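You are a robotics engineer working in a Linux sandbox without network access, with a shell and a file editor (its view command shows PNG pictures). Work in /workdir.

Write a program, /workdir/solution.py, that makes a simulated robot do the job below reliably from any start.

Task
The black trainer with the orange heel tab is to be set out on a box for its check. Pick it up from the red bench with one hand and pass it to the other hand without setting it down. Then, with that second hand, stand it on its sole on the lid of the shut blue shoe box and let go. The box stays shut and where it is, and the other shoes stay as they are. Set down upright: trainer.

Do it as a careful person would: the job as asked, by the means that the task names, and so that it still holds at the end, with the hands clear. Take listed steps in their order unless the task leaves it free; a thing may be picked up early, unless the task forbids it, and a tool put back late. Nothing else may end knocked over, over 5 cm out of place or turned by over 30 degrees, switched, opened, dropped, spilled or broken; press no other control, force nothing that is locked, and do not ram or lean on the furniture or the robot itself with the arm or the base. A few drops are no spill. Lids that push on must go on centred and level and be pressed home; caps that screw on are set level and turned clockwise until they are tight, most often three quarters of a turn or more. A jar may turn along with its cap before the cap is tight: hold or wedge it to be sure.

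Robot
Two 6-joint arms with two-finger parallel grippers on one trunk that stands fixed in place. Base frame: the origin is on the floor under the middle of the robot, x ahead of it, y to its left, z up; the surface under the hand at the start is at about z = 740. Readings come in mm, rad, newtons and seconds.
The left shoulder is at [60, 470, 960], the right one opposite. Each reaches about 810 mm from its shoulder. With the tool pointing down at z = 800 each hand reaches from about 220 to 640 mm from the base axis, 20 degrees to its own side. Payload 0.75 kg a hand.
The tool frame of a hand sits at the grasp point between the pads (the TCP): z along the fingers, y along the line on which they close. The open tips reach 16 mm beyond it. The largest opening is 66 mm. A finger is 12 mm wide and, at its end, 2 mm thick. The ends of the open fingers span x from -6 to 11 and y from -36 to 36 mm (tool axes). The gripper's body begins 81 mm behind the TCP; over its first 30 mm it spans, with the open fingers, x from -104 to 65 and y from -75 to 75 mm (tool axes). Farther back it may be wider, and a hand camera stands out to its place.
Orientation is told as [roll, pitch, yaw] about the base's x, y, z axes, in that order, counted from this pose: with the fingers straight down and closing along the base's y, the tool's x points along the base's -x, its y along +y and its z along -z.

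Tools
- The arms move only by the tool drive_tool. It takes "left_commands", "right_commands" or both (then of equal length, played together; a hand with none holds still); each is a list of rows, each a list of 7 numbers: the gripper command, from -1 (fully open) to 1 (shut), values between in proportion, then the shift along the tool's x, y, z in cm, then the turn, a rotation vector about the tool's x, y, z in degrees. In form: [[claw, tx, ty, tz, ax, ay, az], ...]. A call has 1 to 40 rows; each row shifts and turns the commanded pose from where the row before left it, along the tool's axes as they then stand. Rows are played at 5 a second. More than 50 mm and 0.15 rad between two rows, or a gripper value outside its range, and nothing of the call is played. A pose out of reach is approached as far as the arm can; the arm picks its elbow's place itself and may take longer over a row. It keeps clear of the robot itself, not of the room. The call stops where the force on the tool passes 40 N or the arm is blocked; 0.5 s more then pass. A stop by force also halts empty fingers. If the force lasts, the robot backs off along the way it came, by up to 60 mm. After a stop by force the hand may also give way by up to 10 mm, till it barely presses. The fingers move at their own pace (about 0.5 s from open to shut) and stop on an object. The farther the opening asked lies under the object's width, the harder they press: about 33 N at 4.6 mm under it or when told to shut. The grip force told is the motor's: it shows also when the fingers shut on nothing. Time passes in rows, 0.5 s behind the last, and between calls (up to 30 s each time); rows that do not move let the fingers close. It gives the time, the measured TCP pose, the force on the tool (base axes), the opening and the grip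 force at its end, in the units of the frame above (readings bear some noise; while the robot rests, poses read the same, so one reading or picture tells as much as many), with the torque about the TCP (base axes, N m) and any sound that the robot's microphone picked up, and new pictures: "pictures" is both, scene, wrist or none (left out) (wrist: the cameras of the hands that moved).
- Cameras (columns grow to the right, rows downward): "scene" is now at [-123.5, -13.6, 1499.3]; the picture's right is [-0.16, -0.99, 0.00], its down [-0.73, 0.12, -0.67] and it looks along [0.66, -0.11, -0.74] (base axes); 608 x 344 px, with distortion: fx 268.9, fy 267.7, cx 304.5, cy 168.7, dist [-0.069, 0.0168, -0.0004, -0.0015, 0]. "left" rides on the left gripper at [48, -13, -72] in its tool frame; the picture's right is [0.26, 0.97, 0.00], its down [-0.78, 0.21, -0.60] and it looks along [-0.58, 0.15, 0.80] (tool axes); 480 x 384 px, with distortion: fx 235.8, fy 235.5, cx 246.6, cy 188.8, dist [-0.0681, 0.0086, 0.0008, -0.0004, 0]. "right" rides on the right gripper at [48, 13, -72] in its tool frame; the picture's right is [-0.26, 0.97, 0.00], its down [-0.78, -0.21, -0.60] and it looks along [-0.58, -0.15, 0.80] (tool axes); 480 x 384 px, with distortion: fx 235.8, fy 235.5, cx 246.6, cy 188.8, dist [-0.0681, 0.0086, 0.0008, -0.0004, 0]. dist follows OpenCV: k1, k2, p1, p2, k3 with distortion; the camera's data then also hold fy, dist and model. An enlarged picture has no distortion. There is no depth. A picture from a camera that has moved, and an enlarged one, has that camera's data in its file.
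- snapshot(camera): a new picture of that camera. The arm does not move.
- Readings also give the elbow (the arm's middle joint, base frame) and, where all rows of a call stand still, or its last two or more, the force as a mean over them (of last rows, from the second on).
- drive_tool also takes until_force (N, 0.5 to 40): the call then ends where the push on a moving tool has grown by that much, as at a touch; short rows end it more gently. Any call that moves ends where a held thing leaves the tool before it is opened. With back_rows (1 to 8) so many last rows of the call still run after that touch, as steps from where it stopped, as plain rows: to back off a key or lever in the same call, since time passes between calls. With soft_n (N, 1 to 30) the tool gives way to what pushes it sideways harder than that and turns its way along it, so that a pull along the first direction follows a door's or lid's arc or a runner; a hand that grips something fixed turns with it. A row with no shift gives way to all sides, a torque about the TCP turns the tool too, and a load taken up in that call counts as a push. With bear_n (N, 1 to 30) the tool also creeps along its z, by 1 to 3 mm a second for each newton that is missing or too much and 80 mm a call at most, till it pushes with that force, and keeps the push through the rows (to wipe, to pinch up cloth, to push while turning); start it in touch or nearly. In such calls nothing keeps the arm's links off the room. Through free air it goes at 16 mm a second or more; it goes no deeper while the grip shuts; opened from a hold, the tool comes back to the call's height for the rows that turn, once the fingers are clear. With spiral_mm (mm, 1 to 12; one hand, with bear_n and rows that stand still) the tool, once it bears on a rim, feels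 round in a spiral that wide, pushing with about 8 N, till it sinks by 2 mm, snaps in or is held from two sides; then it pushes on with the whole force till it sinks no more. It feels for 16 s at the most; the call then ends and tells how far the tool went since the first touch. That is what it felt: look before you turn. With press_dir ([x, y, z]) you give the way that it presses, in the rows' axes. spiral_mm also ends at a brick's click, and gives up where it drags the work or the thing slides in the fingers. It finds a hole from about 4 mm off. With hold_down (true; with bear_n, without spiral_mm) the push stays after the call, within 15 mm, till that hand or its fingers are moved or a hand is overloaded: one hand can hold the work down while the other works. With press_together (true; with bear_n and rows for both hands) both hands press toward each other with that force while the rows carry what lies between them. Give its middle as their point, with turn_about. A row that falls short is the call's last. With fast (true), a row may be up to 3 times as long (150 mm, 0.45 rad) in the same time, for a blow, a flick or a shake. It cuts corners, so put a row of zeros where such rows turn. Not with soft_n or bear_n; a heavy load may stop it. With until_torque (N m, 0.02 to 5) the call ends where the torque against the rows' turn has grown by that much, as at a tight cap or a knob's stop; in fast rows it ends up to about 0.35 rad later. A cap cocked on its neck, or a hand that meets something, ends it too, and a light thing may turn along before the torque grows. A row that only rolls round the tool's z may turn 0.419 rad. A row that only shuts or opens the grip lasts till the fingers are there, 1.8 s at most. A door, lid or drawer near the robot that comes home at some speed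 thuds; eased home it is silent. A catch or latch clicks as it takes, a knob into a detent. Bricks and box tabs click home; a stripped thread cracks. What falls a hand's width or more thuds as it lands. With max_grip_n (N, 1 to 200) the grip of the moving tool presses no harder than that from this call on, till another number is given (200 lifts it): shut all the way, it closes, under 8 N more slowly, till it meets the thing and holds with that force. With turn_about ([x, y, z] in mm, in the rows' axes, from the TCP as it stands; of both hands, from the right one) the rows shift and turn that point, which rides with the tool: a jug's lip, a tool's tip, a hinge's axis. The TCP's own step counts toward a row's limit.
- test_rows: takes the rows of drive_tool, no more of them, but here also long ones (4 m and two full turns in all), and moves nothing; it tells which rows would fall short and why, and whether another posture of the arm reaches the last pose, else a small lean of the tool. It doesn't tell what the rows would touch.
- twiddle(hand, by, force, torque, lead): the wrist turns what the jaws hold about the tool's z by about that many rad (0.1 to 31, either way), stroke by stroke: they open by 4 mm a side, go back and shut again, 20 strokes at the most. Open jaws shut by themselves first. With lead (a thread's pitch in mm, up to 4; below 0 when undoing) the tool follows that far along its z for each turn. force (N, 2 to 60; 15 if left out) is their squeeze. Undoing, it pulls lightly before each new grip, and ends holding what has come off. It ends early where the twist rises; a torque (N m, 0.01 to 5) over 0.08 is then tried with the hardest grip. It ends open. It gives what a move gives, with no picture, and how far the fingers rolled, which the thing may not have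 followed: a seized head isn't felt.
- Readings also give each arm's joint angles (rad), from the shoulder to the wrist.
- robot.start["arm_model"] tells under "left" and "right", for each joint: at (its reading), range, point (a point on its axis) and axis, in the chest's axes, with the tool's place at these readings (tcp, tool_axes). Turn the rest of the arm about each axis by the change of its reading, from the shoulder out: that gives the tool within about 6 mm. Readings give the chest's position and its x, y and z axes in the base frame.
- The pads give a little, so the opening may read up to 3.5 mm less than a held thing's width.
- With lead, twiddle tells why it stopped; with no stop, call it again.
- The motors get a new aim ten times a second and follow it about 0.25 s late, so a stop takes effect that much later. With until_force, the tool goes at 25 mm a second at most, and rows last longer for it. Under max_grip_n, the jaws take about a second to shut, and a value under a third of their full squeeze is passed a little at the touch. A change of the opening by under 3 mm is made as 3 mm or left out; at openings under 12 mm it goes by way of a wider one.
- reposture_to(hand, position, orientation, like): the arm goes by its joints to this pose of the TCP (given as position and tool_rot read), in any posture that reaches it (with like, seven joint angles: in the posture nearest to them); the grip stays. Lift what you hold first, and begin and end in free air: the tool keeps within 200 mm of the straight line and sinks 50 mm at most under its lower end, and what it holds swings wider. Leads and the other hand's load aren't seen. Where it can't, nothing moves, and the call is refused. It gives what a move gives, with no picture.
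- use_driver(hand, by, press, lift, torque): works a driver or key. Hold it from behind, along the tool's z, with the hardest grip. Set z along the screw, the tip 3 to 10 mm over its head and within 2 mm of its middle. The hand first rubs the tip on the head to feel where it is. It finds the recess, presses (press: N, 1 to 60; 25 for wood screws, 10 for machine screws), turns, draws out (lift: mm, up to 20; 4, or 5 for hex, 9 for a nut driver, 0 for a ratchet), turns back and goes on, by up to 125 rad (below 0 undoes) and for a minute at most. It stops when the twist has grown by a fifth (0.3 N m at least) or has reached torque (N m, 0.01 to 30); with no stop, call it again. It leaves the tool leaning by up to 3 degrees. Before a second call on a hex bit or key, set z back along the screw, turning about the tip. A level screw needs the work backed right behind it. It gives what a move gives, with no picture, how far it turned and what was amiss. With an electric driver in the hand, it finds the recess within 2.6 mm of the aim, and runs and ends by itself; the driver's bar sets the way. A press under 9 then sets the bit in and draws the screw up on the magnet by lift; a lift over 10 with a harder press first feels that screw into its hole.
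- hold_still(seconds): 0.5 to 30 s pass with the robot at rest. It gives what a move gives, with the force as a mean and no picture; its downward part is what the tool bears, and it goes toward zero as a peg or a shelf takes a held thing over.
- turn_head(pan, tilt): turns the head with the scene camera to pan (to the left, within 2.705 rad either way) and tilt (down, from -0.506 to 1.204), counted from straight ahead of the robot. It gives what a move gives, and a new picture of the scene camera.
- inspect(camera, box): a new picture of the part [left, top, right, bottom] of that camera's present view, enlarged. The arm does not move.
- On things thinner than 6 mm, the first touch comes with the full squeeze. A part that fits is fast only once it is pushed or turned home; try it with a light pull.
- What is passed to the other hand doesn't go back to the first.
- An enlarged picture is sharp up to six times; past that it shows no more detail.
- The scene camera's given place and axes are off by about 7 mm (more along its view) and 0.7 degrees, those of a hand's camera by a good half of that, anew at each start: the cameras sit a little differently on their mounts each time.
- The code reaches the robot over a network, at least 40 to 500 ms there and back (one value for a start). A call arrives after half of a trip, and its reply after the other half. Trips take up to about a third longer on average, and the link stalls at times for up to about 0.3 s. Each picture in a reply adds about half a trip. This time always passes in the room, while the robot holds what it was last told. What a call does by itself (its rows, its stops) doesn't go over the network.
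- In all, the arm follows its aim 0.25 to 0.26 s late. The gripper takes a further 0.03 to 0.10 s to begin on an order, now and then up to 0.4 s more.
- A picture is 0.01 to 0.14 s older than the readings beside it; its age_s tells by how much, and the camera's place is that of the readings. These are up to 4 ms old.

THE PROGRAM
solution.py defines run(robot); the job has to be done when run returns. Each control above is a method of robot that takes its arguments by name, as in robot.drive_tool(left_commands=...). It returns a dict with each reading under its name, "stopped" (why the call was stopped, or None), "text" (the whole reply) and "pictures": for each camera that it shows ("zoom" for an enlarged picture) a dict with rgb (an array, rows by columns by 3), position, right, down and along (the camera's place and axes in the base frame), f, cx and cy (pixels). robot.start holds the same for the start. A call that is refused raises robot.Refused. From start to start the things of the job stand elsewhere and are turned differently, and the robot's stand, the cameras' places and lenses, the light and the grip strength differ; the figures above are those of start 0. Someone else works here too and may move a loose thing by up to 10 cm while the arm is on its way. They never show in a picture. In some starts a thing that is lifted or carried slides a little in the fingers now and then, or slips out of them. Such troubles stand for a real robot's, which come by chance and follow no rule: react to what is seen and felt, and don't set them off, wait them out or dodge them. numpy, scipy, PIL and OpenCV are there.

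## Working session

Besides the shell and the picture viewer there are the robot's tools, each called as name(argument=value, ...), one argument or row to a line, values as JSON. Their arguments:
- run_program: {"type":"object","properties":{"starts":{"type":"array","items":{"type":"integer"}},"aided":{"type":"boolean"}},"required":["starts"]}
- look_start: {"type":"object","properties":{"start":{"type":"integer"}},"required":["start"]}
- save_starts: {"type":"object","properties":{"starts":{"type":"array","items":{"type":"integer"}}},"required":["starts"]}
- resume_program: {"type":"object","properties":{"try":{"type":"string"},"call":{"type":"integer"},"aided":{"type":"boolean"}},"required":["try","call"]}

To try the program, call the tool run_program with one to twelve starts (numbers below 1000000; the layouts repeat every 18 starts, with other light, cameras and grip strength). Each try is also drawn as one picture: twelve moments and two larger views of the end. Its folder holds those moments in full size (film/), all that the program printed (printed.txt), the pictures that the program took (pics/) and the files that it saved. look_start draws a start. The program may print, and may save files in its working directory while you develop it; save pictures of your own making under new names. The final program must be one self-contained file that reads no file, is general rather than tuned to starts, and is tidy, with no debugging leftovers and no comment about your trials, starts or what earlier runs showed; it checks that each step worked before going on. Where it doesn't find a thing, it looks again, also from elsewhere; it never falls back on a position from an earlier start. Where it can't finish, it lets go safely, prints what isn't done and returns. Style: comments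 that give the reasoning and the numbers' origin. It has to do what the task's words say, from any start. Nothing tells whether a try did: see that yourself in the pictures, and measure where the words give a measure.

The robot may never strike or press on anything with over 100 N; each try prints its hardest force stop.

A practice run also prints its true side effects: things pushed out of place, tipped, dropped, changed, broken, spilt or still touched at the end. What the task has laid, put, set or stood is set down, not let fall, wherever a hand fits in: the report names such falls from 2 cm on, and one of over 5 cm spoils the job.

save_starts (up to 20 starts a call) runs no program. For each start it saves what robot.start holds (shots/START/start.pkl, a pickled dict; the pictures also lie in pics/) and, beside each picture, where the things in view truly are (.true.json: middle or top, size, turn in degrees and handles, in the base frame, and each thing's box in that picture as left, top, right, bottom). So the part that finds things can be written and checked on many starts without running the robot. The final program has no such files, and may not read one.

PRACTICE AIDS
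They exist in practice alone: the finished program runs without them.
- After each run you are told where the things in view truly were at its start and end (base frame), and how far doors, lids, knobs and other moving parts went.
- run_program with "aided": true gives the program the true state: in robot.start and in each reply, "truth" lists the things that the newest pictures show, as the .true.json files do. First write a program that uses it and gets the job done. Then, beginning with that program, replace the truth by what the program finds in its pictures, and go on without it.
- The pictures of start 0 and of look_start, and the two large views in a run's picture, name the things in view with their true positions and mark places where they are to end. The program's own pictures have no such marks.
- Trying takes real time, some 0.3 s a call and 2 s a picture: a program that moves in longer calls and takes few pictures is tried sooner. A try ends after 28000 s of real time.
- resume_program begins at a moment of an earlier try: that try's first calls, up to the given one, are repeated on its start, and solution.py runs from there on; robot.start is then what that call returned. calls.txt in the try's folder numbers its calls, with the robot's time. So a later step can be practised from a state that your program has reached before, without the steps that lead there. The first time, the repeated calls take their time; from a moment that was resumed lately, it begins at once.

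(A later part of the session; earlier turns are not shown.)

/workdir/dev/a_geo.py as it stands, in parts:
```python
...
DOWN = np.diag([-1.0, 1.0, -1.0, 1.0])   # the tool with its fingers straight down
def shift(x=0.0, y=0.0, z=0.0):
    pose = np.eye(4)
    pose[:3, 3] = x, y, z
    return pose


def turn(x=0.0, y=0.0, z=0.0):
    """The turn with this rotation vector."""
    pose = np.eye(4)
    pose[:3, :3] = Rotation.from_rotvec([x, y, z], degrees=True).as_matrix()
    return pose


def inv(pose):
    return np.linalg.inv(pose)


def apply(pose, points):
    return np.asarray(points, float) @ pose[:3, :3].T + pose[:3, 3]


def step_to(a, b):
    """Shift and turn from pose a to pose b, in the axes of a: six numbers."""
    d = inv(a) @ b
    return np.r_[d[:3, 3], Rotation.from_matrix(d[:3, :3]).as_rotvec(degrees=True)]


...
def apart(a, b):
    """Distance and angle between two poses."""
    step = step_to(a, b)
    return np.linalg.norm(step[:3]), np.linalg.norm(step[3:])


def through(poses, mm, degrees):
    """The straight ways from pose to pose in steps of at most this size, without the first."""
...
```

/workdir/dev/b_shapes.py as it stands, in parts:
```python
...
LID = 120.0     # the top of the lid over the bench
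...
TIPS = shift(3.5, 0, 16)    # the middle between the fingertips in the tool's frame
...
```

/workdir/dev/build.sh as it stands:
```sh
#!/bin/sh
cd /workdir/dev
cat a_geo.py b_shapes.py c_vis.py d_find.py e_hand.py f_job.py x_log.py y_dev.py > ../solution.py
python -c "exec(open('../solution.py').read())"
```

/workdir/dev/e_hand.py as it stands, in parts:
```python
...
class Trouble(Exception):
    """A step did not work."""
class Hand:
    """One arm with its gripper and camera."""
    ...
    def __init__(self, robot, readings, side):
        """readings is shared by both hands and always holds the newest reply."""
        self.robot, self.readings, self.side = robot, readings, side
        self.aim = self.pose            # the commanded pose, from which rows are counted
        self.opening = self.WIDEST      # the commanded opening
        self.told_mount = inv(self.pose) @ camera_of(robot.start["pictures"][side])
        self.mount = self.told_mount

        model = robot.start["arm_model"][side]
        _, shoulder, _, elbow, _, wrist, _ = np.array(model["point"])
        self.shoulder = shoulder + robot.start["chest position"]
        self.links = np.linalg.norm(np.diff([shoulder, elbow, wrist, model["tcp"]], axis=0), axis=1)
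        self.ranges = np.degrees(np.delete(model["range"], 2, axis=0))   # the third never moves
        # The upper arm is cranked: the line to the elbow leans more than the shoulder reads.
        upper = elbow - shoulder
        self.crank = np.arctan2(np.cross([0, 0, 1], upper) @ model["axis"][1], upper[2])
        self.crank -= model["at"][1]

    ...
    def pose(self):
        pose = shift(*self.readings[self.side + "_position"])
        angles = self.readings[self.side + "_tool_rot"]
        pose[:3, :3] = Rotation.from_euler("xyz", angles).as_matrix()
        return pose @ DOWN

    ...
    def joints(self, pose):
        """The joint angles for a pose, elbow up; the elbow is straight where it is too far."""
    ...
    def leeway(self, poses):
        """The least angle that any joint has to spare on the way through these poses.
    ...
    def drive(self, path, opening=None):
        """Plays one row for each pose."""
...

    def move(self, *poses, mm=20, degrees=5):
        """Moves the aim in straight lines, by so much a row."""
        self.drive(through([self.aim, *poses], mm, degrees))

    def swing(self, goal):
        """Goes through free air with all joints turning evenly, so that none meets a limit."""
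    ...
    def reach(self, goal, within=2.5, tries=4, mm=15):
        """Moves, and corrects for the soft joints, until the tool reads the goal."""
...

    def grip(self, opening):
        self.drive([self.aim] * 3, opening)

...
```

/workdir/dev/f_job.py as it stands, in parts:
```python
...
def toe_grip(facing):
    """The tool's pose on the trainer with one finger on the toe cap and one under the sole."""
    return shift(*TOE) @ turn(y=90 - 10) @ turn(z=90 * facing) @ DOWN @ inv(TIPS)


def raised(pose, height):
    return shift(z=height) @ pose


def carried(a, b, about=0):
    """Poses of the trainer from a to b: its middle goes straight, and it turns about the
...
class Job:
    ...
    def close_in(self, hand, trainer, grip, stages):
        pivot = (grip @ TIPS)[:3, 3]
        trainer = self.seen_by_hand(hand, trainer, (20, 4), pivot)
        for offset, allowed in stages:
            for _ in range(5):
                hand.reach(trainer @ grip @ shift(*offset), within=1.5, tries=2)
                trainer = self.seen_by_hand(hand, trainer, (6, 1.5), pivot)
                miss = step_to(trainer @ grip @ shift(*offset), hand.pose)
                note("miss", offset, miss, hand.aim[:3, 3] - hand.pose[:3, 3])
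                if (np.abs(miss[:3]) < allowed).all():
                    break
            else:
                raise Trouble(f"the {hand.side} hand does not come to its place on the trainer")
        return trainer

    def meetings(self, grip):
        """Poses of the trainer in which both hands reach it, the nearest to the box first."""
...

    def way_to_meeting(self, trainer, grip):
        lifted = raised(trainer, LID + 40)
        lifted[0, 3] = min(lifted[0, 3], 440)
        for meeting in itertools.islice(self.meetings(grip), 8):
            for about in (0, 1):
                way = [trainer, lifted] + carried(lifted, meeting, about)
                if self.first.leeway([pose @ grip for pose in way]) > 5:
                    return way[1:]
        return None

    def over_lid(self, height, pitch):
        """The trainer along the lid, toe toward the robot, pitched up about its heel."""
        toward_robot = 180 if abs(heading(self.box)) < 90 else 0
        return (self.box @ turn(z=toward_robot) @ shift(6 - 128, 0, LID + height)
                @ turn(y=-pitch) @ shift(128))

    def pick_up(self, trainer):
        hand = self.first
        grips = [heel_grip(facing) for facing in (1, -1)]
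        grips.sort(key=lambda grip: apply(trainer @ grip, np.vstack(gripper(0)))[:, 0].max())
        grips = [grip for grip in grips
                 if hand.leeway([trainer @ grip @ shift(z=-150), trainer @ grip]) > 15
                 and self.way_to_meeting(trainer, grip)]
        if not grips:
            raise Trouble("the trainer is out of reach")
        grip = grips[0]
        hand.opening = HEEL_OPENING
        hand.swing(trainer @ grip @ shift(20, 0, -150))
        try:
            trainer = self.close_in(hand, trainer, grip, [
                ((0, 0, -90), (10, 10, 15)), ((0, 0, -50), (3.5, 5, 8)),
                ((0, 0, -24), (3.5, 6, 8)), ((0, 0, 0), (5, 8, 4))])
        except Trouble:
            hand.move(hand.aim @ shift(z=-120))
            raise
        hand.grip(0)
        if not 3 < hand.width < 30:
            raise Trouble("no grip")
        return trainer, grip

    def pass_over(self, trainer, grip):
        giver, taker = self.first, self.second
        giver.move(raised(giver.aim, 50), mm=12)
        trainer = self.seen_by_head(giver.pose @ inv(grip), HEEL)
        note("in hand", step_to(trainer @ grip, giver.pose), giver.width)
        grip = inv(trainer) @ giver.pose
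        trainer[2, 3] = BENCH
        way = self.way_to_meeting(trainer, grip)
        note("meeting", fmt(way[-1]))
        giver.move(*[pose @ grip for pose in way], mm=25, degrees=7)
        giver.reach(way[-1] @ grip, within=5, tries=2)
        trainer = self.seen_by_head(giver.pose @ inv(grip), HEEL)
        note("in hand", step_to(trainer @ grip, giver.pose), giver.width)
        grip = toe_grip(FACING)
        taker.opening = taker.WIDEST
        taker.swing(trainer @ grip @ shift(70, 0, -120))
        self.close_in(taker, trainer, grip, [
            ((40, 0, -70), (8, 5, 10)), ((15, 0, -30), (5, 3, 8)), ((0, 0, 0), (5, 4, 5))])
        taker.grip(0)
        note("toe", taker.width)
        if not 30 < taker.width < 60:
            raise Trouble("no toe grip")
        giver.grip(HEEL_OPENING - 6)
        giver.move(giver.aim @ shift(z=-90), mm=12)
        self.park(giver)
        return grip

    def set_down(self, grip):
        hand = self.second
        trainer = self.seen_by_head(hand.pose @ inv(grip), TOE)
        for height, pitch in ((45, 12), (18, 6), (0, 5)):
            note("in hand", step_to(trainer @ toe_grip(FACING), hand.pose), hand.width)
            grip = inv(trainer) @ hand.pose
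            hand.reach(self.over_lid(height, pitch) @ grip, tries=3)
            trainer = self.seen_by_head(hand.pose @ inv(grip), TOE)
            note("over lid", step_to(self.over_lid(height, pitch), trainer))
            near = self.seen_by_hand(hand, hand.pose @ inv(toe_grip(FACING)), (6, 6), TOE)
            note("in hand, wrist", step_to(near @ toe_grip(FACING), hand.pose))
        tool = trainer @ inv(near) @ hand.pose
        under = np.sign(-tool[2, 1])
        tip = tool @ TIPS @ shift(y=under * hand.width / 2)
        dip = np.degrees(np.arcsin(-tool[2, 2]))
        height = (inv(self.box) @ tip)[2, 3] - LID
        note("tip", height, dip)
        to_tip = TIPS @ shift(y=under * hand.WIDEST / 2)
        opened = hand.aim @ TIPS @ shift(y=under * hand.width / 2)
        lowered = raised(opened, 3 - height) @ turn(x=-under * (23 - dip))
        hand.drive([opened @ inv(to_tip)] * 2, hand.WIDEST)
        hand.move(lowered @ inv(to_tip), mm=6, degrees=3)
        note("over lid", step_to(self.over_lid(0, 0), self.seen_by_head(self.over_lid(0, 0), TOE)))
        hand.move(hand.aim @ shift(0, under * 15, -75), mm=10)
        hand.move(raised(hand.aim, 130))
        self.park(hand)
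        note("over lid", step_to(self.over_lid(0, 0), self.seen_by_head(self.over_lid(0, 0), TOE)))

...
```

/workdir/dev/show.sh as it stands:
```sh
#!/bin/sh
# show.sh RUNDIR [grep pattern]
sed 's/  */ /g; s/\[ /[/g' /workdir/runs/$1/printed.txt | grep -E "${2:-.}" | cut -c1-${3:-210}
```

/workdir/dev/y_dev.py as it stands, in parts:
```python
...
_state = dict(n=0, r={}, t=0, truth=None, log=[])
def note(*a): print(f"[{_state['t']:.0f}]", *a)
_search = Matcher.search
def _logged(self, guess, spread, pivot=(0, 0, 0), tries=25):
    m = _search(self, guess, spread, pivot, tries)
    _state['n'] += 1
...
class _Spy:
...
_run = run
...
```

run_program(
  starts=[5,10],
  aided=true,
)

```text
start 5: the program ran to its end; ended at 162 s after 90 calls; force stops 0; side effects: none; picture: runs/011_start5/film.png
truly, at the start (base frame, mm): orange-tabbed trainer middle [362.0, 286.0, 792.0], turned -44.0 degrees; box lid middle [460.0, -12.0, 842.0], turned 0.0 degrees; shoe box middle [460.0, -12.0, 798.0], turned 0.0 degrees
truly, at the end (base frame, mm): orange-tabbed trainer middle [453.0, -13.0, 911.0], turned 180.0 degrees; box lid middle [459.0, -12.0, 842.0], turned 0.0 degrees; gym shoe middle [420.0, 586.0, 790.0], turned 0.0 degrees
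 -1.   0.7 -0. ] [ 4.5  1.5 -2.8]
[108]   m025 shoe 208 0.49 [418.5 204.5 958.5] ypr [-126.   -32.2   -2.4] moved [ 2.4 -1.5  0.8  0.4 -0.2 -1.3] 
[108] miss (0, 0, 0) [ 2.3  4.8  8.8 -0.4 -1.3  0.1] [-2.   0.4  2.6]
[112]   m026 shoe 216 0.68 [417.7 203.2 959.1] ypr [-125.9  -32.2   -2.4] moved [ 1.6  0.2 -0.2  0.1 -0.1  0.1] 
[112] miss (0, 0, 0) [-1.6  7.   7.2 -1.2  0.2 -0.1] [ 0.3 -2.1 21.9]
[116]   m027 shoe 185 0.61 [419.2 204.4 957.8] ypr [-125.2  -32.3   -3. ] moved [-2.3  1.6  0.  -0.3 -0.1  0.6] 
[116] miss (0, 0, 0) [-2.5 -1.9 -4.3  0.2  0.7 -0.1] [ 1.2 -3.7 19.6]
[120] toe 42.2
[130]   m028 shoe 98 0.77 [406.9 195.6 954.7] ypr [-120.4  -35.5   -7.5] moved [ 3.3  3.3 -7.2 -2.2 -3.7  4.3] ([431.0, 223.0, 999.0], -122.0, 37, [870.0, 1127.0])
[130] in hand [-4.6 -6.6  2.2  3.7  4.6 -1.4] 40.0
[135]   m029 shoe 124 0.87 [447.6 -21.9 917. ] ypr [178.1 -16.2   0.8] moved [ 3.3  4.7 -6.7  0.5 -4.6 -1.8] ([472.0, -19.0, 970.0], 177.0, 17, [877.0, 1063.0])
[135] over lid [  5.8   9.7 -11.8   0.5  -4.   -2. ]
[135]   m030 shoe 159 0.73 [457.  -18.8 926.3] ypr [176.3 -15.1   1. ] moved [-0.5  2.1 -4.7 -1.6 -7.3  0.8] 
[135] in hand, wrist [-2.5 -2.2 -1.6  7.3  1.1 -1.4]
[135] in hand [ -8.8 -12.8   2.7   8.3   2.8  -1. ] 39.7
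[141]   m031 shoe 157 0.93 [457.4 -11.7 890.7] ypr [179.1  -7.4   0.7] moved [-3.4 -1.   5.   0.7 -1.6 -1. ] ([469.0, -9.0, 945.0], 179.0, 7, [875.0, 1014.0])
[141] over lid [-3.6 -0.3  4.   0.8 -1.2 -1. ]
[141]   m032 shoe 150 0.68 [463.2  -6.9 900.3] ypr [178.7  -4.3  -0.7] moved [-1.4  2.1 -4.3 -2.  -6.9  1.2] 
[141] in hand, wrist [-2.6 -1.6 -2.3  6.9  1.5 -1.8]
[141] in hand [-7.4 -7.  -0.2  9.9  1.8 -0.3] 39.7
[145]   m033 shoe 168 0.98 [450.8 -13.1 870.2] ypr [-179.9   -4.8   -0.4] moved [ 3.1  0.9  1.3 -0.   0.5  0.1] ([463.0, -12.0, 922.0], 180.0, 5, [858.0, 986.0])
[145] over lid [ 2.6  1.2  3.1 -0.1  0.3 -0.1]
[145]   m034 shoe 189 0.74 [461.  -10.2 878. ] ypr [176.7  -1.9   0.2] moved [-3.3 -0.6 -5.  -0.1 -6.5 -1.5] 
[145] in hand, wrist [ 1.1 -2.  -4.5  6.5 -1.5 -0.3]
[145] tip 34.27716754487153 8.33947132632291
[150]   m035 shoe 152 0.95 [456.2 -13.6 859.2] ypr [-179.8   -1.2   -1.6] moved [-4.1  2.5  5.2 -1.3 -1.   0.1] ([462.0, -13.0, 913.0], -180.0, 1, [859.0, 966.0])
[150] over lid [-3.6  1.8  3.5 -1.3 -1.   0.1]
[161]   m036 shoe 218 0.96 [444.2 -12.5 859.2] ypr [179.3   1.2  -0.7] moved [ 9.1 -0.4  1.4 -0.4  1.4 -0.8] ([453.0, -13.0, 911.0], 180.0, 0, [859.0, 963.0])
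[161] over lid [ 8.5  0.6  3.5 -0.4  1.4 -0.8]

start 10: the program crashed; ended at 40 s after 26 calls; force stops 0; side effects: none; picture: runs/011_start10/film.png
truly, at the start (base frame, mm): orange-tabbed trainer middle [392.0, 139.0, 792.0], turned 169.0 degrees; box lid middle [460.0, -289.0, 842.0], turned 0.0 degrees; shoe box middle [460.0, -289.0, 798.0], turned 0.0 degrees; gym shoe middle [420.0, 309.0, 790.0], turned 0.0 degrees
truly, at the end (base frame, mm): orange-tabbed trainer middle [402.0, 46.0, 792.0], turned 166.0 degrees; box lid middle [460.0, -289.0, 842.0], turned 0.0 degrees; gym shoe middle [420.0, 309.0, 790.0], turned 0.0 degrees; scrubbing brush middle [387.0, -829.0, 782.0], turned -10.0 degrees; shoe box middle [460.0, -289.0, 798.0], turned 0.0 degrees
.2 -0.3 -1.6] ([392.0, 139.0, 792.0], 169.0, 0, [740.0, 844.0])
[11]   m005 shoe 71 0.10 [402.6 138.8 738.8] ypr [-7.9 -0.1 -0. ] moved [ 7.4 -3.9 -1.2 -0.  -0.1  2.1] ([392.0, 139.0, 792.0], 169.0, 0, [740.0, 844.0])
[17]   m006 shoe 74 0.87 [396.6 147.1 724.7] ypr [164.7   1.8   0.3] moved [-1.7  4.2 -9.9  0.5  2.1 -3.7] 
[21]   m007 shoe 0 -1.68 [396.6 147.1 724.7] ypr [164.7   1.8   0.3] moved [-0.  0.  0.  0.  0. -0.] 
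the trainer is not where the left hand expects it
[30]   m008 box 204 0.98 [ 470.4 -284.4  730. ] ypr [ 0.3 -0.   0. ] moved [-1.8 -0.8 -2.   0.1 -0.2  0.2] 
[30]   m009 shoe 173 0.95 [400.7  52.7 739.3] ypr [165.4  -0.4  -0.2] moved [ 2.7  3.8 -0.7 -0.3 -0.4 -4.6] ([402.0, 46.0, 792.0], 166.0, 0, [740.0, 844.0])
[30]   m010 shoe 78 0.06 [408.1  48.7 735.1] ypr [-15.2   0.2   0. ] moved [ 5.3 -6.5 -4.9  0.1  0.2 -5.2] ([402.0, 46.0, 792.0], 166.0, 0, [740.0, 844.0])
the trainer is out of reach
[34]   m011 box 205 0.99 [ 470.4 -284.4  730. ] ypr [ 0.3 -0.   0. ] moved [-1.8 -0.7 -1.9  0.1 -0.2  0.2] 
[34]   m012 shoe 176 0.96 [400.7  52.7 739.4] ypr [165.4  -0.4  -0.3] moved [ 2.7  3.8 -0.6 -0.3 -0.4 -4.6] ([402.0, 46.0, 792.0], 166.0, 0, [740.0, 844.0])
[34]   m013 shoe 78 0.05 [407.9  48.7 735.5] ypr [-15.1   0.2   0. ] moved [ 5.1 -6.5 -4.5  0.   0.2 -5.1] ([402.0, 46.0, 792.0], 166.0, 0, [740.0, 844.0])
the trainer is out of reach
[38]   m014 box 204 0.98 [ 470.4 -284.4  730. ] ypr [ 0.3 -0.   0. ] moved [-1.8 -0.8 -2.   0.1 -0.2  0.2] 
[38]   m015 shoe 175 0.95 [400.8  52.7 739.2] ypr [165.4  -0.4  -0.2] moved [ 2.6  3.8 -0.8 -0.2 -0.4 -4.6] ([402.0, 46.0, 792.0], 166.0, 0, [740.0, 844.0])
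[38]   m016 shoe 79 0.05 [407.8  48.6 735.5] ypr [-15.2   0.2   0. ] moved [ 5.  -6.6 -4.5  0.   0.2 -5.2] ([402.0, 46.0, 792.0], 166.0, 0, [740.0, 844.0])
the trainer is out of reach
Traceback (most recent call last):
  File "solution.py", line 807, in run
    def run(robot): _run(_Spy(robot))
                    ~~~~^^^^^^^^^^^^^
  File "solution.py", line 749, in run
    Job(robot).do()
    ~~~~~~~~~~~~~^^
  File "solution.py", line 742, in do
    self.set_down(self.pass_over(trainer, grip))
                                          ^^^^
UnboundLocalError: cannot access local variable 'grip' where it is not associated with a value
```

View /workdir/runs/011_start5/film.png

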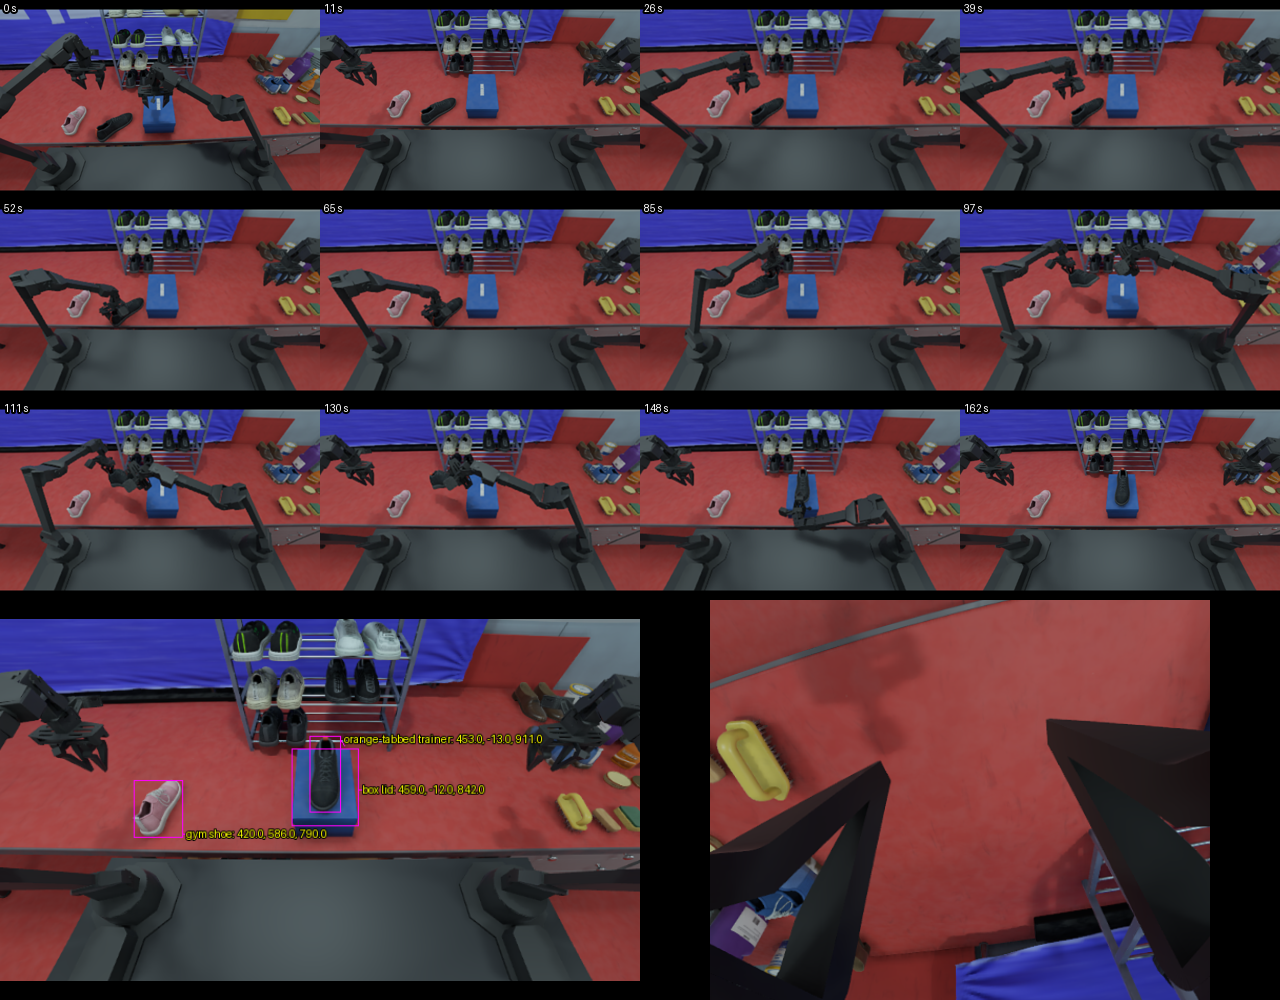

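```bash
cd /workdir/dev; ./show.sh 011_start5 'miss|in hand|trainer|REPLY' | head -24
```

```text
the trainer is not where the left hand expects it
[43] miss (0, 0, -90) [0.2 3.8 -2.7 0.2 1.2 0.1] [-2.3 1. -1.8]
[47] miss (0, 0, -50) [0. 0.5 0.3 0.1 -0.3 0.2] [-1.5 1.5 -3.9]
[50] miss (0, 0, -24) [0.4 0.8 4. 0.5 0. 0.2] [-0.9 1.8 -3.6]
[54] miss (0, 0, 0) [3.4 3.9 4.9 -1. 0.3 -0.2] [-10.1 1.1 -11.4]
[57] miss (0, 0, 0) [2.4 -0.4 7.2 0.3 0.5 3.4] [-4.8 1.1 -3.8]
[60] miss (0, 0, 0) [5.8 0.7 1.1 0.7 0.9 3. ] [1.6 -2.6 4.7]
[63] miss (0, 0, 0) [3.9 1.8 -5.9 -0. 1. 1.2] [-1.3 -3.2 5. ]
[66] miss (0, 0, 0) [0.4 1.2 -0.1 -1.3 -0.1 0.5] [-3.4 -0.1 -2.8]
[75] in hand [1.7 9. -0.8 -0.3 -1.9 -3.3] 14.4
[91] in hand [2.1 -3.6 -5.6 1.6 2.9 0.6] 14.4
[101] miss (40, 0, -70) [-1. -0.5 5.3 -0.1 0.3 0.2] [0.6 0.1 -3.2]
[105] miss (15, 0, -30) [-4.5 1.3 0.6 -1. 0.7 -0. ] [4.5 1.5 -2.8]
[108] miss (0, 0, 0) [2.3 4.8 8.8 -0.4 -1.3 0.1] [-2. 0.4 2.6]
[112] miss (0, 0, 0) [-1.6 7. 7.2 -1.2 0.2 -0.1] [0.3 -2.1 21.9]
[116] miss (0, 0, 0) [-2.5 -1.9 -4.3 0.2 0.7 -0.1] [1.2 -3.7 19.6]
[130] in hand [-4.6 -6.6 2.2 3.7 4.6 -1.4] 40.0
[135] in hand, wrist [-2.5 -2.2 -1.6 7.3 1.1 -1.4]
[135] in hand [-8.8 -12.8 2.7 8.3 2.8 -1. ] 39.7
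[141] in hand, wrist [-2.6 -1.6 -2.3 6.9 1.5 -1.8]
[141] in hand [-7.4 -7. -0.2 9.9 1.8 -0.3] 39.7
[145] in hand, wrist [1.1 -2. -4.5 6.5 -1.5 -0.3]
```

```bash
cd /workdir/dev; python - <<'E'
s=open('y_dev.py').read()
s=s.replace('''def note(*a): print(f"[{_state['t']:.0f}]", *a)''','''def note(*a):
    with open('notes.txt', 'a') as f: _print(f"[{_state['t']:.0f}]", *a, file=f)
_print = print
def print(*a): note('PRINT', *a); _print(*a)''')
s=s.replace("def run(robot): _run(_Spy(robot))","""def run(robot):
    import traceback
    try: _run(_Spy(robot))
    except Exception as e:
        note(traceback.format_exc()); print('CRASH', repr(e))""")
open('y_dev.py','w').write(s)
E
sed -i 's/printed.txt/notes.txt/' show.sh
cat > e7.py <<'E'

def run(robot):
    R = dict(robot.start); L, Rt = Hand(robot, R, 'left'), Hand(robot, R, 'right')
    L.swing(shift(430, 330, 930) @ DOWN)
    Rt.swing(shift(420, 100, 955) @ turn(z=-125) @ turn(y=-30) @ toe_grip(-1))
    for h in (L, Rt):
        for d in [(0,0,0),(0,0,-25),(0,0,-4),(0,0,4),(0,0,8),(0,0,25),(0,0,-4),(0,0,-10),(20,0,0),(4,0,0),(-4,0,0),(-20,0,0),(0,20,0),(0,-4,0),(0,-8,0)]:
            a = shift(*d) @ h.aim; p0 = h.pose[:3, 3]; t0 = R['time']
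            h.move(a, mm=15); out = [f"{R['time']-t0:.1f}s {h.pose[:3,3]-p0}"]
            for s in (0.5, 1, 2):
                R.update(robot.hold_still(seconds=s)); out.append(f"{R['time']-t0:.1f}s {h.pose[:3,3]-p0}")
            note(h.side[0], d, *out, 'err', h.pose[:3, 3] - a[:3, 3])
E
cat a_geo.py b_shapes.py c_vis.py d_find.py e_hand.py f_job.py e7.py x_log.py y_dev.py > ../solution.py
```

```text
(no output)
```

run_program(
  starts=[5],
  aided=true,
)

```text
start 5: the program ran to its end; ended at 225 s after 122 calls; force stops 0; side effects: none; picture: runs/012_start5/film.png
truly, at the start (base frame, mm): orange-tabbed trainer middle [362.0, 286.0, 792.0], turned -44.0 degrees; box lid middle [460.0, -12.0, 842.0], turned 0.0 degrees; shoe box middle [460.0, -12.0, 798.0], turned 0.0 degrees
truly, at the end (base frame, mm): orange-tabbed trainer middle [362.0, 286.0, 792.0], turned -44.0 degrees; box lid middle [460.0, -12.0, 842.0], turned 0.0 degrees; shoe box middle [460.0, -12.0, 798.0], turned 0.0 degrees; gym shoe middle [420.0, 586.0, 790.0], turned 0.0 degrees; trail shoe middle [838.0, 231.0, 1017.0], turned 1.0 degrees; mesh trainer middle [838.0, 221.0, 841.0], turned 1.0 degrees
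```

```bash
cd /workdir/dev; ./show.sh 012_start5
```

```text
[15] l (0, 0, 0) 1.1s [0. 0. -0.2] 2.5s [-0.1 0.1 -0.4] 4.3s [-0.3 -0.1 -0.7] 7.1s [-0.4 0. -1.1] err [1.5 0.7 2. ]
[23] l (0, 0, -25) 1.3s [0.6 0. -20.3] 2.7s [0. 0.1 -21.3] 4.7s [-0.3 0.2 -21.8] 7.5s [-0.5 0.1 -22.4] err [1. 0.8 4.6]
[30] l (0, 0, -4) 1.1s [0.1 0. -2.7] 2.4s [0. 0. -3.7] 4.3s [-0.2 0. -4.1] 7.1s [-0.2 0. -4.6] err [0.8 0.8 4. ]
[37] l (0, 0, 4) 1.1s [-1.2 0.3 -0.1] 2.5s [-1. 0.2 0. ] 4.3s [-0.9 0.1 0.1] 7.2s [-0.9 0.1 0.2] err [-0.1 0.9 0.2]
[44] l (0, 0, 8) 1.0s [-1.7 0.4 2.2] 2.4s [-1.6 0.3 2.7] 4.3s [-1.5 0. 3.1] 7.1s [-0.8 -0.2 3.5] err [-0.9 0.7 -4.3]
[52] l (0, 0, 25) 1.3s [0.2 -0.1 16.9] 2.6s [0.8 -0.3 18. ] 4.5s [0.9 -0.2 18.5] 7.3s [1.1 -0.1 19.5] err [0.2 0.6 -9.8]
[59] l (0, 0, -4) 1.1s [1.2 -0.5 0. ] 2.5s [1.1 -0.5 -0.1] 4.3s [0.9 -0.4 -0.1] 7.2s [0.7 -0.3 -0.1] err [0.9 0.3 -5.9]
[66] l (0, 0, -10) 1.1s [0. 0. -4.8] 2.4s [-0.8 0.3 -6.5] 4.3s [-1. 0.4 -6.7] 7.1s [-1.2 0.6 -6.9] err [-0.3 0.9 -2.8]
[73] l (20, 0, 0) 1.3s [19.6 -1.3 3.6] 2.6s [20.1 -1.3 3.7] 4.5s [20.4 -1. 3.6] 7.3s [20.7 -1. 3.7] err [0.4 -0.1 0.9]
[80] l (4, 0, 0) 1.1s [2.6 0.1 0.3] 2.5s [3. 0.1 0.4] 4.3s [3.5 0. 0.5] 7.2s [3.8 0. 0.6] err [0.2 -0.1 1.5]
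[88] l (-4, 0, 0) 1.1s [-2.1 0.4 -1.9] 2.4s [-2.5 0.5 -2.3] 4.3s [-3.1 0.3 -2.7] 7.1s [-3.4 0.4 -3. ] err [0.8 0.3 -1.5]
[95] l (-20, 0, 0) 1.3s [-20.3 -0.1 -7.6] 2.7s [-20.8 -0.1 -7.6] 4.5s [-21.4 0.1 -7.4] 7.4s [-21.6 0.1 -7.2] err [-0.8 0.4 -8.7]
[102] l (0, 20, 0) 1.2s [0.1 19.3 1.1] 2.6s [0. 19.7 1. ] 4.4s [-0.2 19.8 1.1] 7.3s [-0.4 20.1 1.4] err [-1.2 0.5 -7.3]
[109] l (0, -4, 0) 1.1s [-0.9 -2.6 0.3] 2.4s [-0.8 -2.9 0.5] 4.3s [-0.7 -3.1 0.8] 7.1s [-0.6 -3.3 1.3] err [-1.8 1.2 -6. ]
[116] l (0, -8, 0) 1.1s [-1.3 -6.8 0.6] 2.5s [-1.1 -7.1 1. ] 4.3s [-0.6 -7.3 1.3] 7.2s [-0.2 -7.6 1.8] err [-2. 1.6 -4.2]
[124] r (0, 0, 0) 1.1s [0. 0. 0.] 2.4s [0. 0. 0.1] 4.3s [0. 0. 0.1] 7.2s [0. 0. 0.2] err [-1.7 -0.7 -0.8]
[131] r (0, 0, -25) 1.2s [-0.4 -0.6 -13.4] 2.6s [-0.4 -0.8 -14.3] 4.4s [-0.5 -0.8 -15. ] 7.3s [-0.3 -1.2 -16.1] err [-2. -1.9 8.1]
[138] r (0, 0, -4) 1.0s [0.3 0.3 -1.6] 2.4s [0.3 0.1 -2.2] 4.3s [0.4 0. -3.2] 7.1s [0.5 -0.3 -4.1] err [-1.5 -2.2 8. ]
[145] r (0, 0, 4) 1.1s [0. -0.3 -0.9] 2.4s [0.1 -0.2 -0.8] 4.3s [0.1 -0.1 -0.7] 7.2s [0.3 0.1 -0.6] err [-1.2 -2.1 3.4]
[152] r (0, 0, 8) 1.0s [-0.3 -0.9 1.8] 2.4s [-0.2 -0.7 2.3] 4.3s [-0.1 -0.2 2.9] 7.1s [0. -0.1 3.6] err [-1.2 -2.2 -1. ]
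[160] r (0, 0, 25) 1.3s [0.8 0.8 10.9] 2.7s [0.8 0.9 11.9] 4.5s [0.6 1.3 13.1] 7.4s [0.6 1.6 14.4] err [-0.6 -0.6 -11.6]
[167] r (0, 0, -4) 1.0s [0.1 0.3 0.9] 2.4s [0.1 0.3 1.1] 4.2s [0.1 0.3 1.2] 7.1s [0.2 0.3 1.6] err [-0.4 -0.3 -6. ]
[174] r (0, 0, -10) 1.0s [0.2 0.8 -1.9] 2.4s [0.1 0.4 -2.8] 4.3s [0. 0.2 -3.2] 7.1s [0. -0.1 -3.7] err [-0.4 -0.4 0.3]
[181] r (20, 0, 0) 1.3s [16.9 -1.8 5.2] 2.7s [17.2 -1.6 5.4] 4.5s [17.4 -1.4 5.7] 7.4s [17.7 -1.3 6.2] err [-2.7 -1.7 6.5]
[188] r (4, 0, 0) 1.0s [3.6 0.1 -1.6] 2.4s [3.8 0.3 -1.2] 4.3s [4.3 0.8 -0.8] 7.1s [4.6 0.9 -0.6] err [-2.1 -0.8 5.9]
[196] r (-4, 0, 0) 1.1s [-0.9 -0.8 -2.5] 2.4s [-1.5 -0.6 -3.2] 4.2s [-1.7 -0.7 -3.7] 7.1s [-1.9 -0.6 -3.9] err [-0. -1.4 2. ]
[203] r (-20, 0, 0) 1.3s [-18. 0.7 -14.9] 2.6s [-18.4 0.6 -14.2] 4.5s [-18.7 0.5 -14.1] 7.3s [-19.2 0.4 -13.9] err [0.8 -1. -11.9]
[210] r (0, 20, 0) 1.3s [-2.1 16.3 16.3] 2.7s [-1.9 17. 16.7] 4.5s [-1.8 17.4 17.1] 7.4s [-1.8 17.9 17.4] err [-1. -3.1 5.5]
[217] r (0, -4, 0) 1.1s [-0.6 -1.3 -2.9] 2.4s [-1. -1.6 -4.3] 4.3s [-1.1 -1.7 -4.6] 7.1s [-0.7 -1.5 -4.7] err [-1.7 -0.6 0.8]
[225] r (0, -8, 0) 1.1s [-0.3 -5.2 -11.8] 2.5s [-0.4 -5.5 -12.1] 4.3s [-0.4 -5.7 -12.1] 7.2s [-0.3 -6. -11.9] err [-2. 1.4 -11.1]
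```

```bash
cd /workdir/dev; python - <<'E'
s=open('e_hand.py').read()
a=s.index('    def move(self, *poses'); b=s.index('    def grip(self')
s=s[:a]+'''    def follow(self, path):
        """Leads the tool through closely spaced poses.

        Friction makes each joint trail its aim, so the aim leads by as much as that joint
        trailed when it last turned the same way. The lead is taken back at the end, or the
        joint would creep on.
        """
        wanted = np.array([self.joints(pose) for pose in [self.pose] + path])
        forward = np.clip(np.diff(wanted, axis=0) / 0.15 + 0.5, 0, 1)
        aims = wanted[1:] + (1 - forward) * self.leads[0] + forward * self.leads[1]
        aims = [*aims, aims[-1], aims[-1], wanted[-1] + self.leads.mean(axis=0)]
        self.drive(through([self.aim, *map(self.pose_at, aims)], 49, 8.5))   # a row's limits
        short = wanted[-1] - self.joints(self.pose)
        self.leads += 0.6 * np.array([1 - forward[-1], forward[-1]]) * short
        self.leads = self.leads.clip(-2.5, 2.5)
        note("     follow", self.side[0], len(path), step_to(path[-1], self.pose), "short", short, *self.leads)

    def move(self, *poses, mm=15, degrees=5):
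        """Moves in straight lines, by so much a row."""
        if self.leeway([self.pose, *poses]) < 0:
            raise Trouble(f"the way is out of the {self.side} arm's reach")
        self.follow(through([self.pose, *poses], mm, degrees))

    def swing(self, goal):
        """Goes through free air with all joints turning evenly, so that none meets a limit."""
        path = [self.pose]
        for pose in map(self.pose_at, np.linspace(self.joints(self.pose), self.joints(goal), 200)):
            distance, angle = apart(path[-1], pose)
            if distance > 32 or angle > 6:
                path.append(pose)
        self.follow(path[1:-1] + [goal])

    def leaning(self, pose):
        """The pose, leaned toward the shoulder about the fingers as little as it takes."""
        pivot = pose @ shift(z=-8)
        axis = np.cross((0, 0, -1), apply(inv(pivot), self.shoulder))
        for lean in range(36):
            pose = pivot @ turn(*axis / np.linalg.norm(axis) * lean) @ shift(z=8)
            if self.joints(pose)[2] > 38:
                break
        return pose

'''+s[b:]
s=s.replace('''        self.told_mount = inv''','''        self.leads = np.zeros((2, 6))   # for each joint, turning backward and forward
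        self.told_mount = inv''',1)
open('e_hand.py','w').write(s)
s=open('f_job.py').read()
s=s.replace('''                hand.reach(trainer @ grip @ shift(*offset), within=1.5, tries=2)
''','''                hand.move(hand.leaning(trainer @ grip @ shift(*offset)))
''').replace("miss = step_to(trainer @ grip @ shift(*offset), hand.pose)","miss = step_to(hand.leaning(trainer @ grip @ shift(*offset)), hand.pose)").replace(', hand.aim[:3, 3] - hand.pose[:3, 3])',')')
a=s.index('    def way_to_meeting'); b=s.index('    def over_lid')
s=s[:a]+'''    def way_to_meeting(self, trainer, grip):
        inward = self.first.shoulder[:2] - trainer[:2, 3]
        for meeting in itertools.islice(self.meetings(grip), 8):
            for pull, about in itertools.product((0, 40, 80, 120, 160), (0, 1)):
                back = inward * pull / np.linalg.norm(inward)
                back[0] = min(back[0], 440 - trainer[0, 3])
                lifted = shift(*back, LID + 40) @ trainer
                way = [shift(*back / 3, LID) @ trainer, lifted] + carried(lifted, meeting, about)
                if self.first.leeway([pose @ grip for pose in [trainer] + way]) > 5:
                    return way
        return None

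'''+s[b:]
s=s.replace('''                 if hand.leeway([trainer @ grip @ shift(z=-150), trainer @ grip]) > 15
                 and self.way_to_meeting(trainer, grip)]''','''                 if hand.leeway([hand.leaning(trainer @ grip @ shift(z=z)) for z in (-150, 0)]) > 12
                 and self.way_to_meeting(trainer, inv(trainer) @ hand.leaning(trainer @ grip))]''')
s=s.replace("hand.swing(trainer @ grip @ shift(20, 0, -150))","hand.swing(hand.leaning(trainer @ grip @ shift(20, 0, -150)))")
s=s.replace("hand.move(hand.aim @ shift(z=-120))","hand.move(hand.leaning(hand.pose @ shift(z=-100)))")
s=s.replace("((0, 0, 0), (5, 8, 4))","((0, 0, 0), (6, 8, 5))")
s=s.replace("        return trainer, grip\n","        return trainer, inv(trainer) @ hand.pose\n")
s=s.replace("giver.move(raised(giver.aim, 50), mm=12)","giver.move(raised(giver.pose, 40), mm=12)")
s=s.replace("        giver.reach(way[-1] @ grip, within=5, tries=2)\n","")
s=s.replace("giver.move(giver.aim @ shift(z=-90), mm=12)","giver.move(giver.leaning(giver.pose @ shift(z=-80)), mm=12)")
s=s.replace("hand.reach(self.over_lid(height, pitch) @ grip, tries=3)","hand.move(*[pose @ grip for pose in carried(trainer, self.over_lid(height, pitch))])")
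s=s.replace("opened = hand.aim @ TIPS","opened = hand.pose @ TIPS").replace("hand.drive([opened @ inv(to_tip)] * 2, hand.WIDEST)","hand.grip(hand.WIDEST)")
s=s.replace("hand.move(hand.aim @ shift(0, under * 15, -75), mm=10)","hand.move(hand.pose @ shift(0, under * 15, -75), mm=10)").replace("hand.move(raised(hand.aim, 130))","hand.move(raised(hand.pose, 130))")
open('f_job.py','w').write(s)
E
./build.sh
```

```text
(no output)
```

run_program(
  starts=[0,1,3,4,11,13],
  aided=true,
)

```text
start 0: the program ran to its end; ended at 101 s after 45 calls; force stops 0; side effects: box was pushed out of place; shoe orange l is still touched; picture: runs/013_start0/film.png
truly, at the start (base frame, mm): orange-tabbed trainer middle [424.0, 211.0, 792.0], turned 105.0 degrees; box lid middle [512.0, -150.0, 842.0], turned 0.0 degrees; shoe box middle [512.0, -150.0, 798.0], turned 0.0 degrees; gym shoe middle [472.0, 448.0, 790.0], turned 0.0 degrees
truly, at the end (base frame, mm): orange-tabbed trainer middle [499.0, -151.0, 946.0], turned -179.0 degrees; box lid middle [517.0, -278.0, 842.0], turned -18.0 degrees; shoe box middle [517.0, -278.0, 798.0], turned -18.0 degrees; gym shoe middle [472.0, 448.0, 790.0], turned 0.0 degrees
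CRASH Trouble('the head does not see the trainer in the hand')

start 1: the program ran to its end; ended at 87 s after 51 calls; force stops 0; side effects: none; picture: runs/013_start1/film.png
truly, at the start (base frame, mm): orange-tabbed trainer middle [542.0, 379.0, 792.0], turned 149.0 degrees; box lid middle [460.0, -24.0, 842.0], turned 0.0 degrees; shoe box middle [460.0, -24.0, 798.0], turned 0.0 degrees; gym shoe middle [420.0, 574.0, 790.0], turned 0.0 degrees
truly, at the end (base frame, mm): orange-tabbed trainer middle [440.0, -19.0, 911.0], turned 180.0 degrees; box lid middle [458.0, -23.0, 842.0], turned 0.0 degrees; gym shoe middle [420.0, 574.0, 790.0], turned 0.0 degrees; scrubbing brush middle [387.0, -829.0, 782.0], turned -10.0 degrees

start 3: the program ran to its end; ended at 41 s after 25 calls; force stops 0; side effects: none; picture: runs/013_start3/film.png
truly, at the start (base frame, mm): orange-tabbed trainer middle [371.0, 83.0, 792.0], turned 143.0 degrees; box lid middle [511.0, -200.0, 842.0], turned 0.0 degrees; shoe box middle [511.0, -200.0, 798.0], turned 0.0 degrees; gym shoe middle [471.0, 398.0, 790.0], turned 0.0 degrees
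truly, at the end (base frame, mm): orange-tabbed trainer middle [428.0, 33.0, 792.0], turned 140.0 degrees; box lid middle [511.0, -200.0, 842.0], turned 0.0 degrees; gym shoe middle [471.0, 398.0, 790.0], turned 0.0 degrees
the trainer is not where the left hand expects it
the trainer is out of reach
the trainer is out of reach
the trainer is out of reach
CRASH UnboundLocalError("cannot access local variable 'grip' where it is not associated with a value")

start 4: the program ran to its end; ended at 122 s after 52 calls; force stops 0; side effects: none; picture: runs/013_start4/film.png
truly, at the start (base frame, mm): orange-tabbed trainer middle [414.0, 309.0, 792.0], turned -102.0 degrees; box lid middle [410.0, -82.0, 842.0], turned 0.0 degrees; shoe box middle [410.0, -82.0, 798.0], turned 0.0 degrees; gym shoe middle [370.0, 516.0, 790.0], turned 0.0 degrees
truly, at the end (base frame, mm): orange-tabbed trainer middle [403.0, -85.0, 911.0], turned 180.0 degrees; box lid middle [409.0, -82.0, 842.0], turned 0.0 degrees; gym shoe middle [370.0, 516.0, 790.0], turned 0.0 degrees

start 11: the program ran to its end; ended at 116 s after 52 calls; force stops 0; side effects: none; picture: runs/013_start11/film.png
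truly, at the start (base frame, mm): orange-tabbed trainer middle [390.0, -12.0, 792.0], turned -86.0 degrees; box lid middle [510.0, -333.0, 842.0], turned 0.0 degrees; shoe box middle [510.0, -333.0, 798.0], turned 0.0 degrees; gym shoe middle [470.0, 265.0, 790.0], turned 0.0 degrees
truly, at the end (base frame, mm): orange-tabbed trainer middle [507.0, -337.0, 911.0], turned -178.0 degrees; box lid middle [510.0, -332.0, 842.0], turned 0.0 degrees; shoe box middle [510.0, -332.0, 798.0], turned 0.0 degrees

start 13: the program ran to its end; ended at 107 s after 57 calls; force stops 1, the hardest at 47 N; side effects: shoe orange l is still touched; picture: runs/013_start13/film.png
truly, at the start (base frame, mm): orange-tabbed trainer middle [468.0, 113.0, 792.0], turned 97.0 degrees; box lid middle [420.0, -200.0, 842.0], turned 0.0 degrees; shoe box middle [420.0, -200.0, 798.0], turned 0.0 degrees; gym shoe middle [380.0, 398.0, 790.0], turned 0.0 degrees
truly, at the end (base frame, mm): orange-tabbed trainer middle [437.0, -203.0, 917.0], turned -180.0 degrees; box lid middle [421.0, -200.0, 842.0], turned 0.0 degrees; shoe box middle [421.0, -200.0, 798.0], turned 0.0 degrees; gym shoe middle [380.0, 398.0, 790.0], turned 0.0 degrees
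the trainer is not where the left hand expects it
CRASH Trouble('stopped in row 1 (right hand): the force on the tool passed its limit at 47 N (the readings are from after the stop); the commanded pose is now the measured one')
```

```bash
cd /workdir/dev; ./show.sh 013_start0 | tail -32 | grep -v '^ *File\|~~' | cut -c1-200; echo; ./show.sh 013_start13 | tail -32 | head -16
```

```text
[77] follow r 1 [0.2 3.5 3.1 -0.4 -0.3 -0.1] short [0.2 -0.5 -0.1 -1.7 0.2 1.8] [0.1 -1.3 -0.6 -0.7 -0.1 0.7] [0.2 0.8 -0.1 -0.5 0.1 0.5]
[77] m018 shoe 233 0.71 [411.3 87.1 920. ] ypr [-122.1 -26.7 0.8] moved [-0.3 4. 0.7 -0. 0.5 0.8] 
[77] miss (15, 0, -30) [-4.4 3.9 2.8 -0.8 0.5 0. ]
[80] follow r 1 [-1.6 -0.8 0.7 0.1 0.1 -0.2] short [-0.3 -0.1 0.2 1.1 0.1 -1.1] [-0.1 -1.4 -0.6 -0.7 -0. 0. ] [0.2 0.8 0. 0.2 0.1 0.5]
[80] m019 shoe 204 0.62 [409.5 87.3 924.1] ypr [-121.5 -26.8 0.4] moved [2.5 -0.6 3.4 -0.2 -0.1 0.5] 
[80] miss (15, 0, -30) [-1.4 2.2 3.7 0.2 0.6 -0.3]
[84] follow r 2 [-0.8 0.6 -0.6 -0.1 -0.1 0.1] short [-0.1 0.1 -0.1 -0.3 -0.1 0.2] [-0.1 -1.4 -0.6 -0.9 -0.1 0. ] [0.1 0.8 0. 0.2 0.1 0.6]
[84] m020 shoe 308 0.77 [409.7 87.3 926.9] ypr [-122.6 -27.1 1.1] moved [1. -1.5 3. 0.2 -0.3 -1. ] 
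[84] miss (0, 0, 0) [0.9 3.5 0.9 0.2 -1.1 0.1]
[86] toe 41.9
[91] follow l 7 [-0.9 -1.3 1.5 0.1 0.3 -0. ] short [0.1 -0.5 0.7 0.1 -0.4 0.2] [-0.1 -2. 0. 0.2 -0.3 -0.1] [-0.2 0.2 0.3 0.2 -0.2 0. ]
[95] follow l 12 [2.6 0.1 -3.9 0.4 -1.4 0.1] short [-0.8 1.2 -0.2 0.8 0.3 -0.9] [-0.1 -1.3 0. 0.2 -0.2 -0.1] [-0.7 0.2 0.1 0.7 -0.2 -0.5]
[95] m021 shoe 154 0.80 [390.2 87.5 921.1] ypr [-118.4 -29.1 -5.1] moved [5.8 -10.1 -3.3 -3.8 -2.5 2.5] ([417.0, 106.0, 974.0], -120.0, 30, [857.0, 1090.0])
[95] in hand [9.2 -4.1 4.6 2.5 3.1 -3.3] 40.0
[100] follow r 15 [-2.7 1.8 -1.4 -0.5 -0.5 0.4] short [-0.2 -0. 0.1 -0.5 0.5 -0.2] [-0.2 -1.4 -0.6 -0.9 -0.1 0. ] [0.1 0.8 0. -0.1 0.4 0.5]
[100] m022 shoe 59 -0.04 [483.4 -144.9 910.9] ypr [174.6 -17.6 1.9] moved [3.8 -3.3 -8.2 0.3 -4. -5.4] ([499.0, -151.0, 946.0], -179.0, 23, [842.0, 1050.0])
[100] Traceback (most recent call last):
 try: _run(_Spy(robot))
 Job(robot).do()
 self.set_down(self.pass_over(trainer, grip))
 trainer = self.seen_by_head(hand.pose @ inv(grip), TOE)
 raise Trouble("the head does not see the trainer in the hand")
<run_path>.Trouble: the head does not see the trainer in the hand
[100] PRINT CRASH Trouble('the head does not see the trainer in the hand')

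[101] m026 shoe 151 0.88 [419.4 -203. 880. ] ypr [179.7 -4.8 -0.5] moved [5.7 -0.6 0.5 -0.5 1.8 -0.4] ([433.0, -208.0, 929.0], -180.0, 3, [870.0, 988.0])
[101] over lid [4.6 2.2 2.4 -0.4 1.5 -0.6]
[101] m027 shoe 195 0.74 [431.5 -201.6 880.4] ypr [-180. -0.8 -0.9] moved [-1.1 -3. -4.1 1.9 -3.8 0.5] 
[101] in hand, wrist [3. -2.6 -2. 3.8 0.1 2. ]
[101] in hand [2.6 1.6 8.8 7.8 -0.4 2.3] 40.3
[104] follow r 2 [-2.8 -6.8 -2.2 0.8 -0.3 0.5] short [-0.4 0.8 0.1 -0.1 -0.6 0.4] [0.1 -0.8 -0.3 0.1 -0.8 0.3] [-0.1 1.1 0.2 -0.2 0.4 0.1]
[104] m028 shoe 158 0.85 [425.4 -199.6 864.1] ypr [-179.9 -2.7 -0. ] moved [-2. 1.1 -3.7 0.7 1.8 -0.4] ([435.0, -203.0, 915.0], -180.0, 2, [858.0, 973.0])
[104] over lid [-1.3 -1.1 7.4 0.2 2.6 -0.2]
[104] m029 shoe 174 0.55 [435.1 -197.2 866. ] ypr [-179.5 -0.1 -0.7] moved [-1.3 -2.6 -4.4 2.4 -3.5 0.2] 
[104] in hand, wrist [2.8 -3.1 -2.2 3.5 -0.3 2.4]
[104] tip 33.988702003828394 9.217667170917597
[107] REPLY ["right joints allow a turn about the tool's z of: [1.745, -4.189]", 'stops so far: 1, the hardest at 47 N', 'stopped in row 1 (right hand): the force on the tool passed its limit at 47 N (the readi
[107] Traceback (most recent call last):
 File "solution.py", line 827, in run
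 try: _run(_Spy(robot))
 ~~~~^^^^^^^^^^^^^
```

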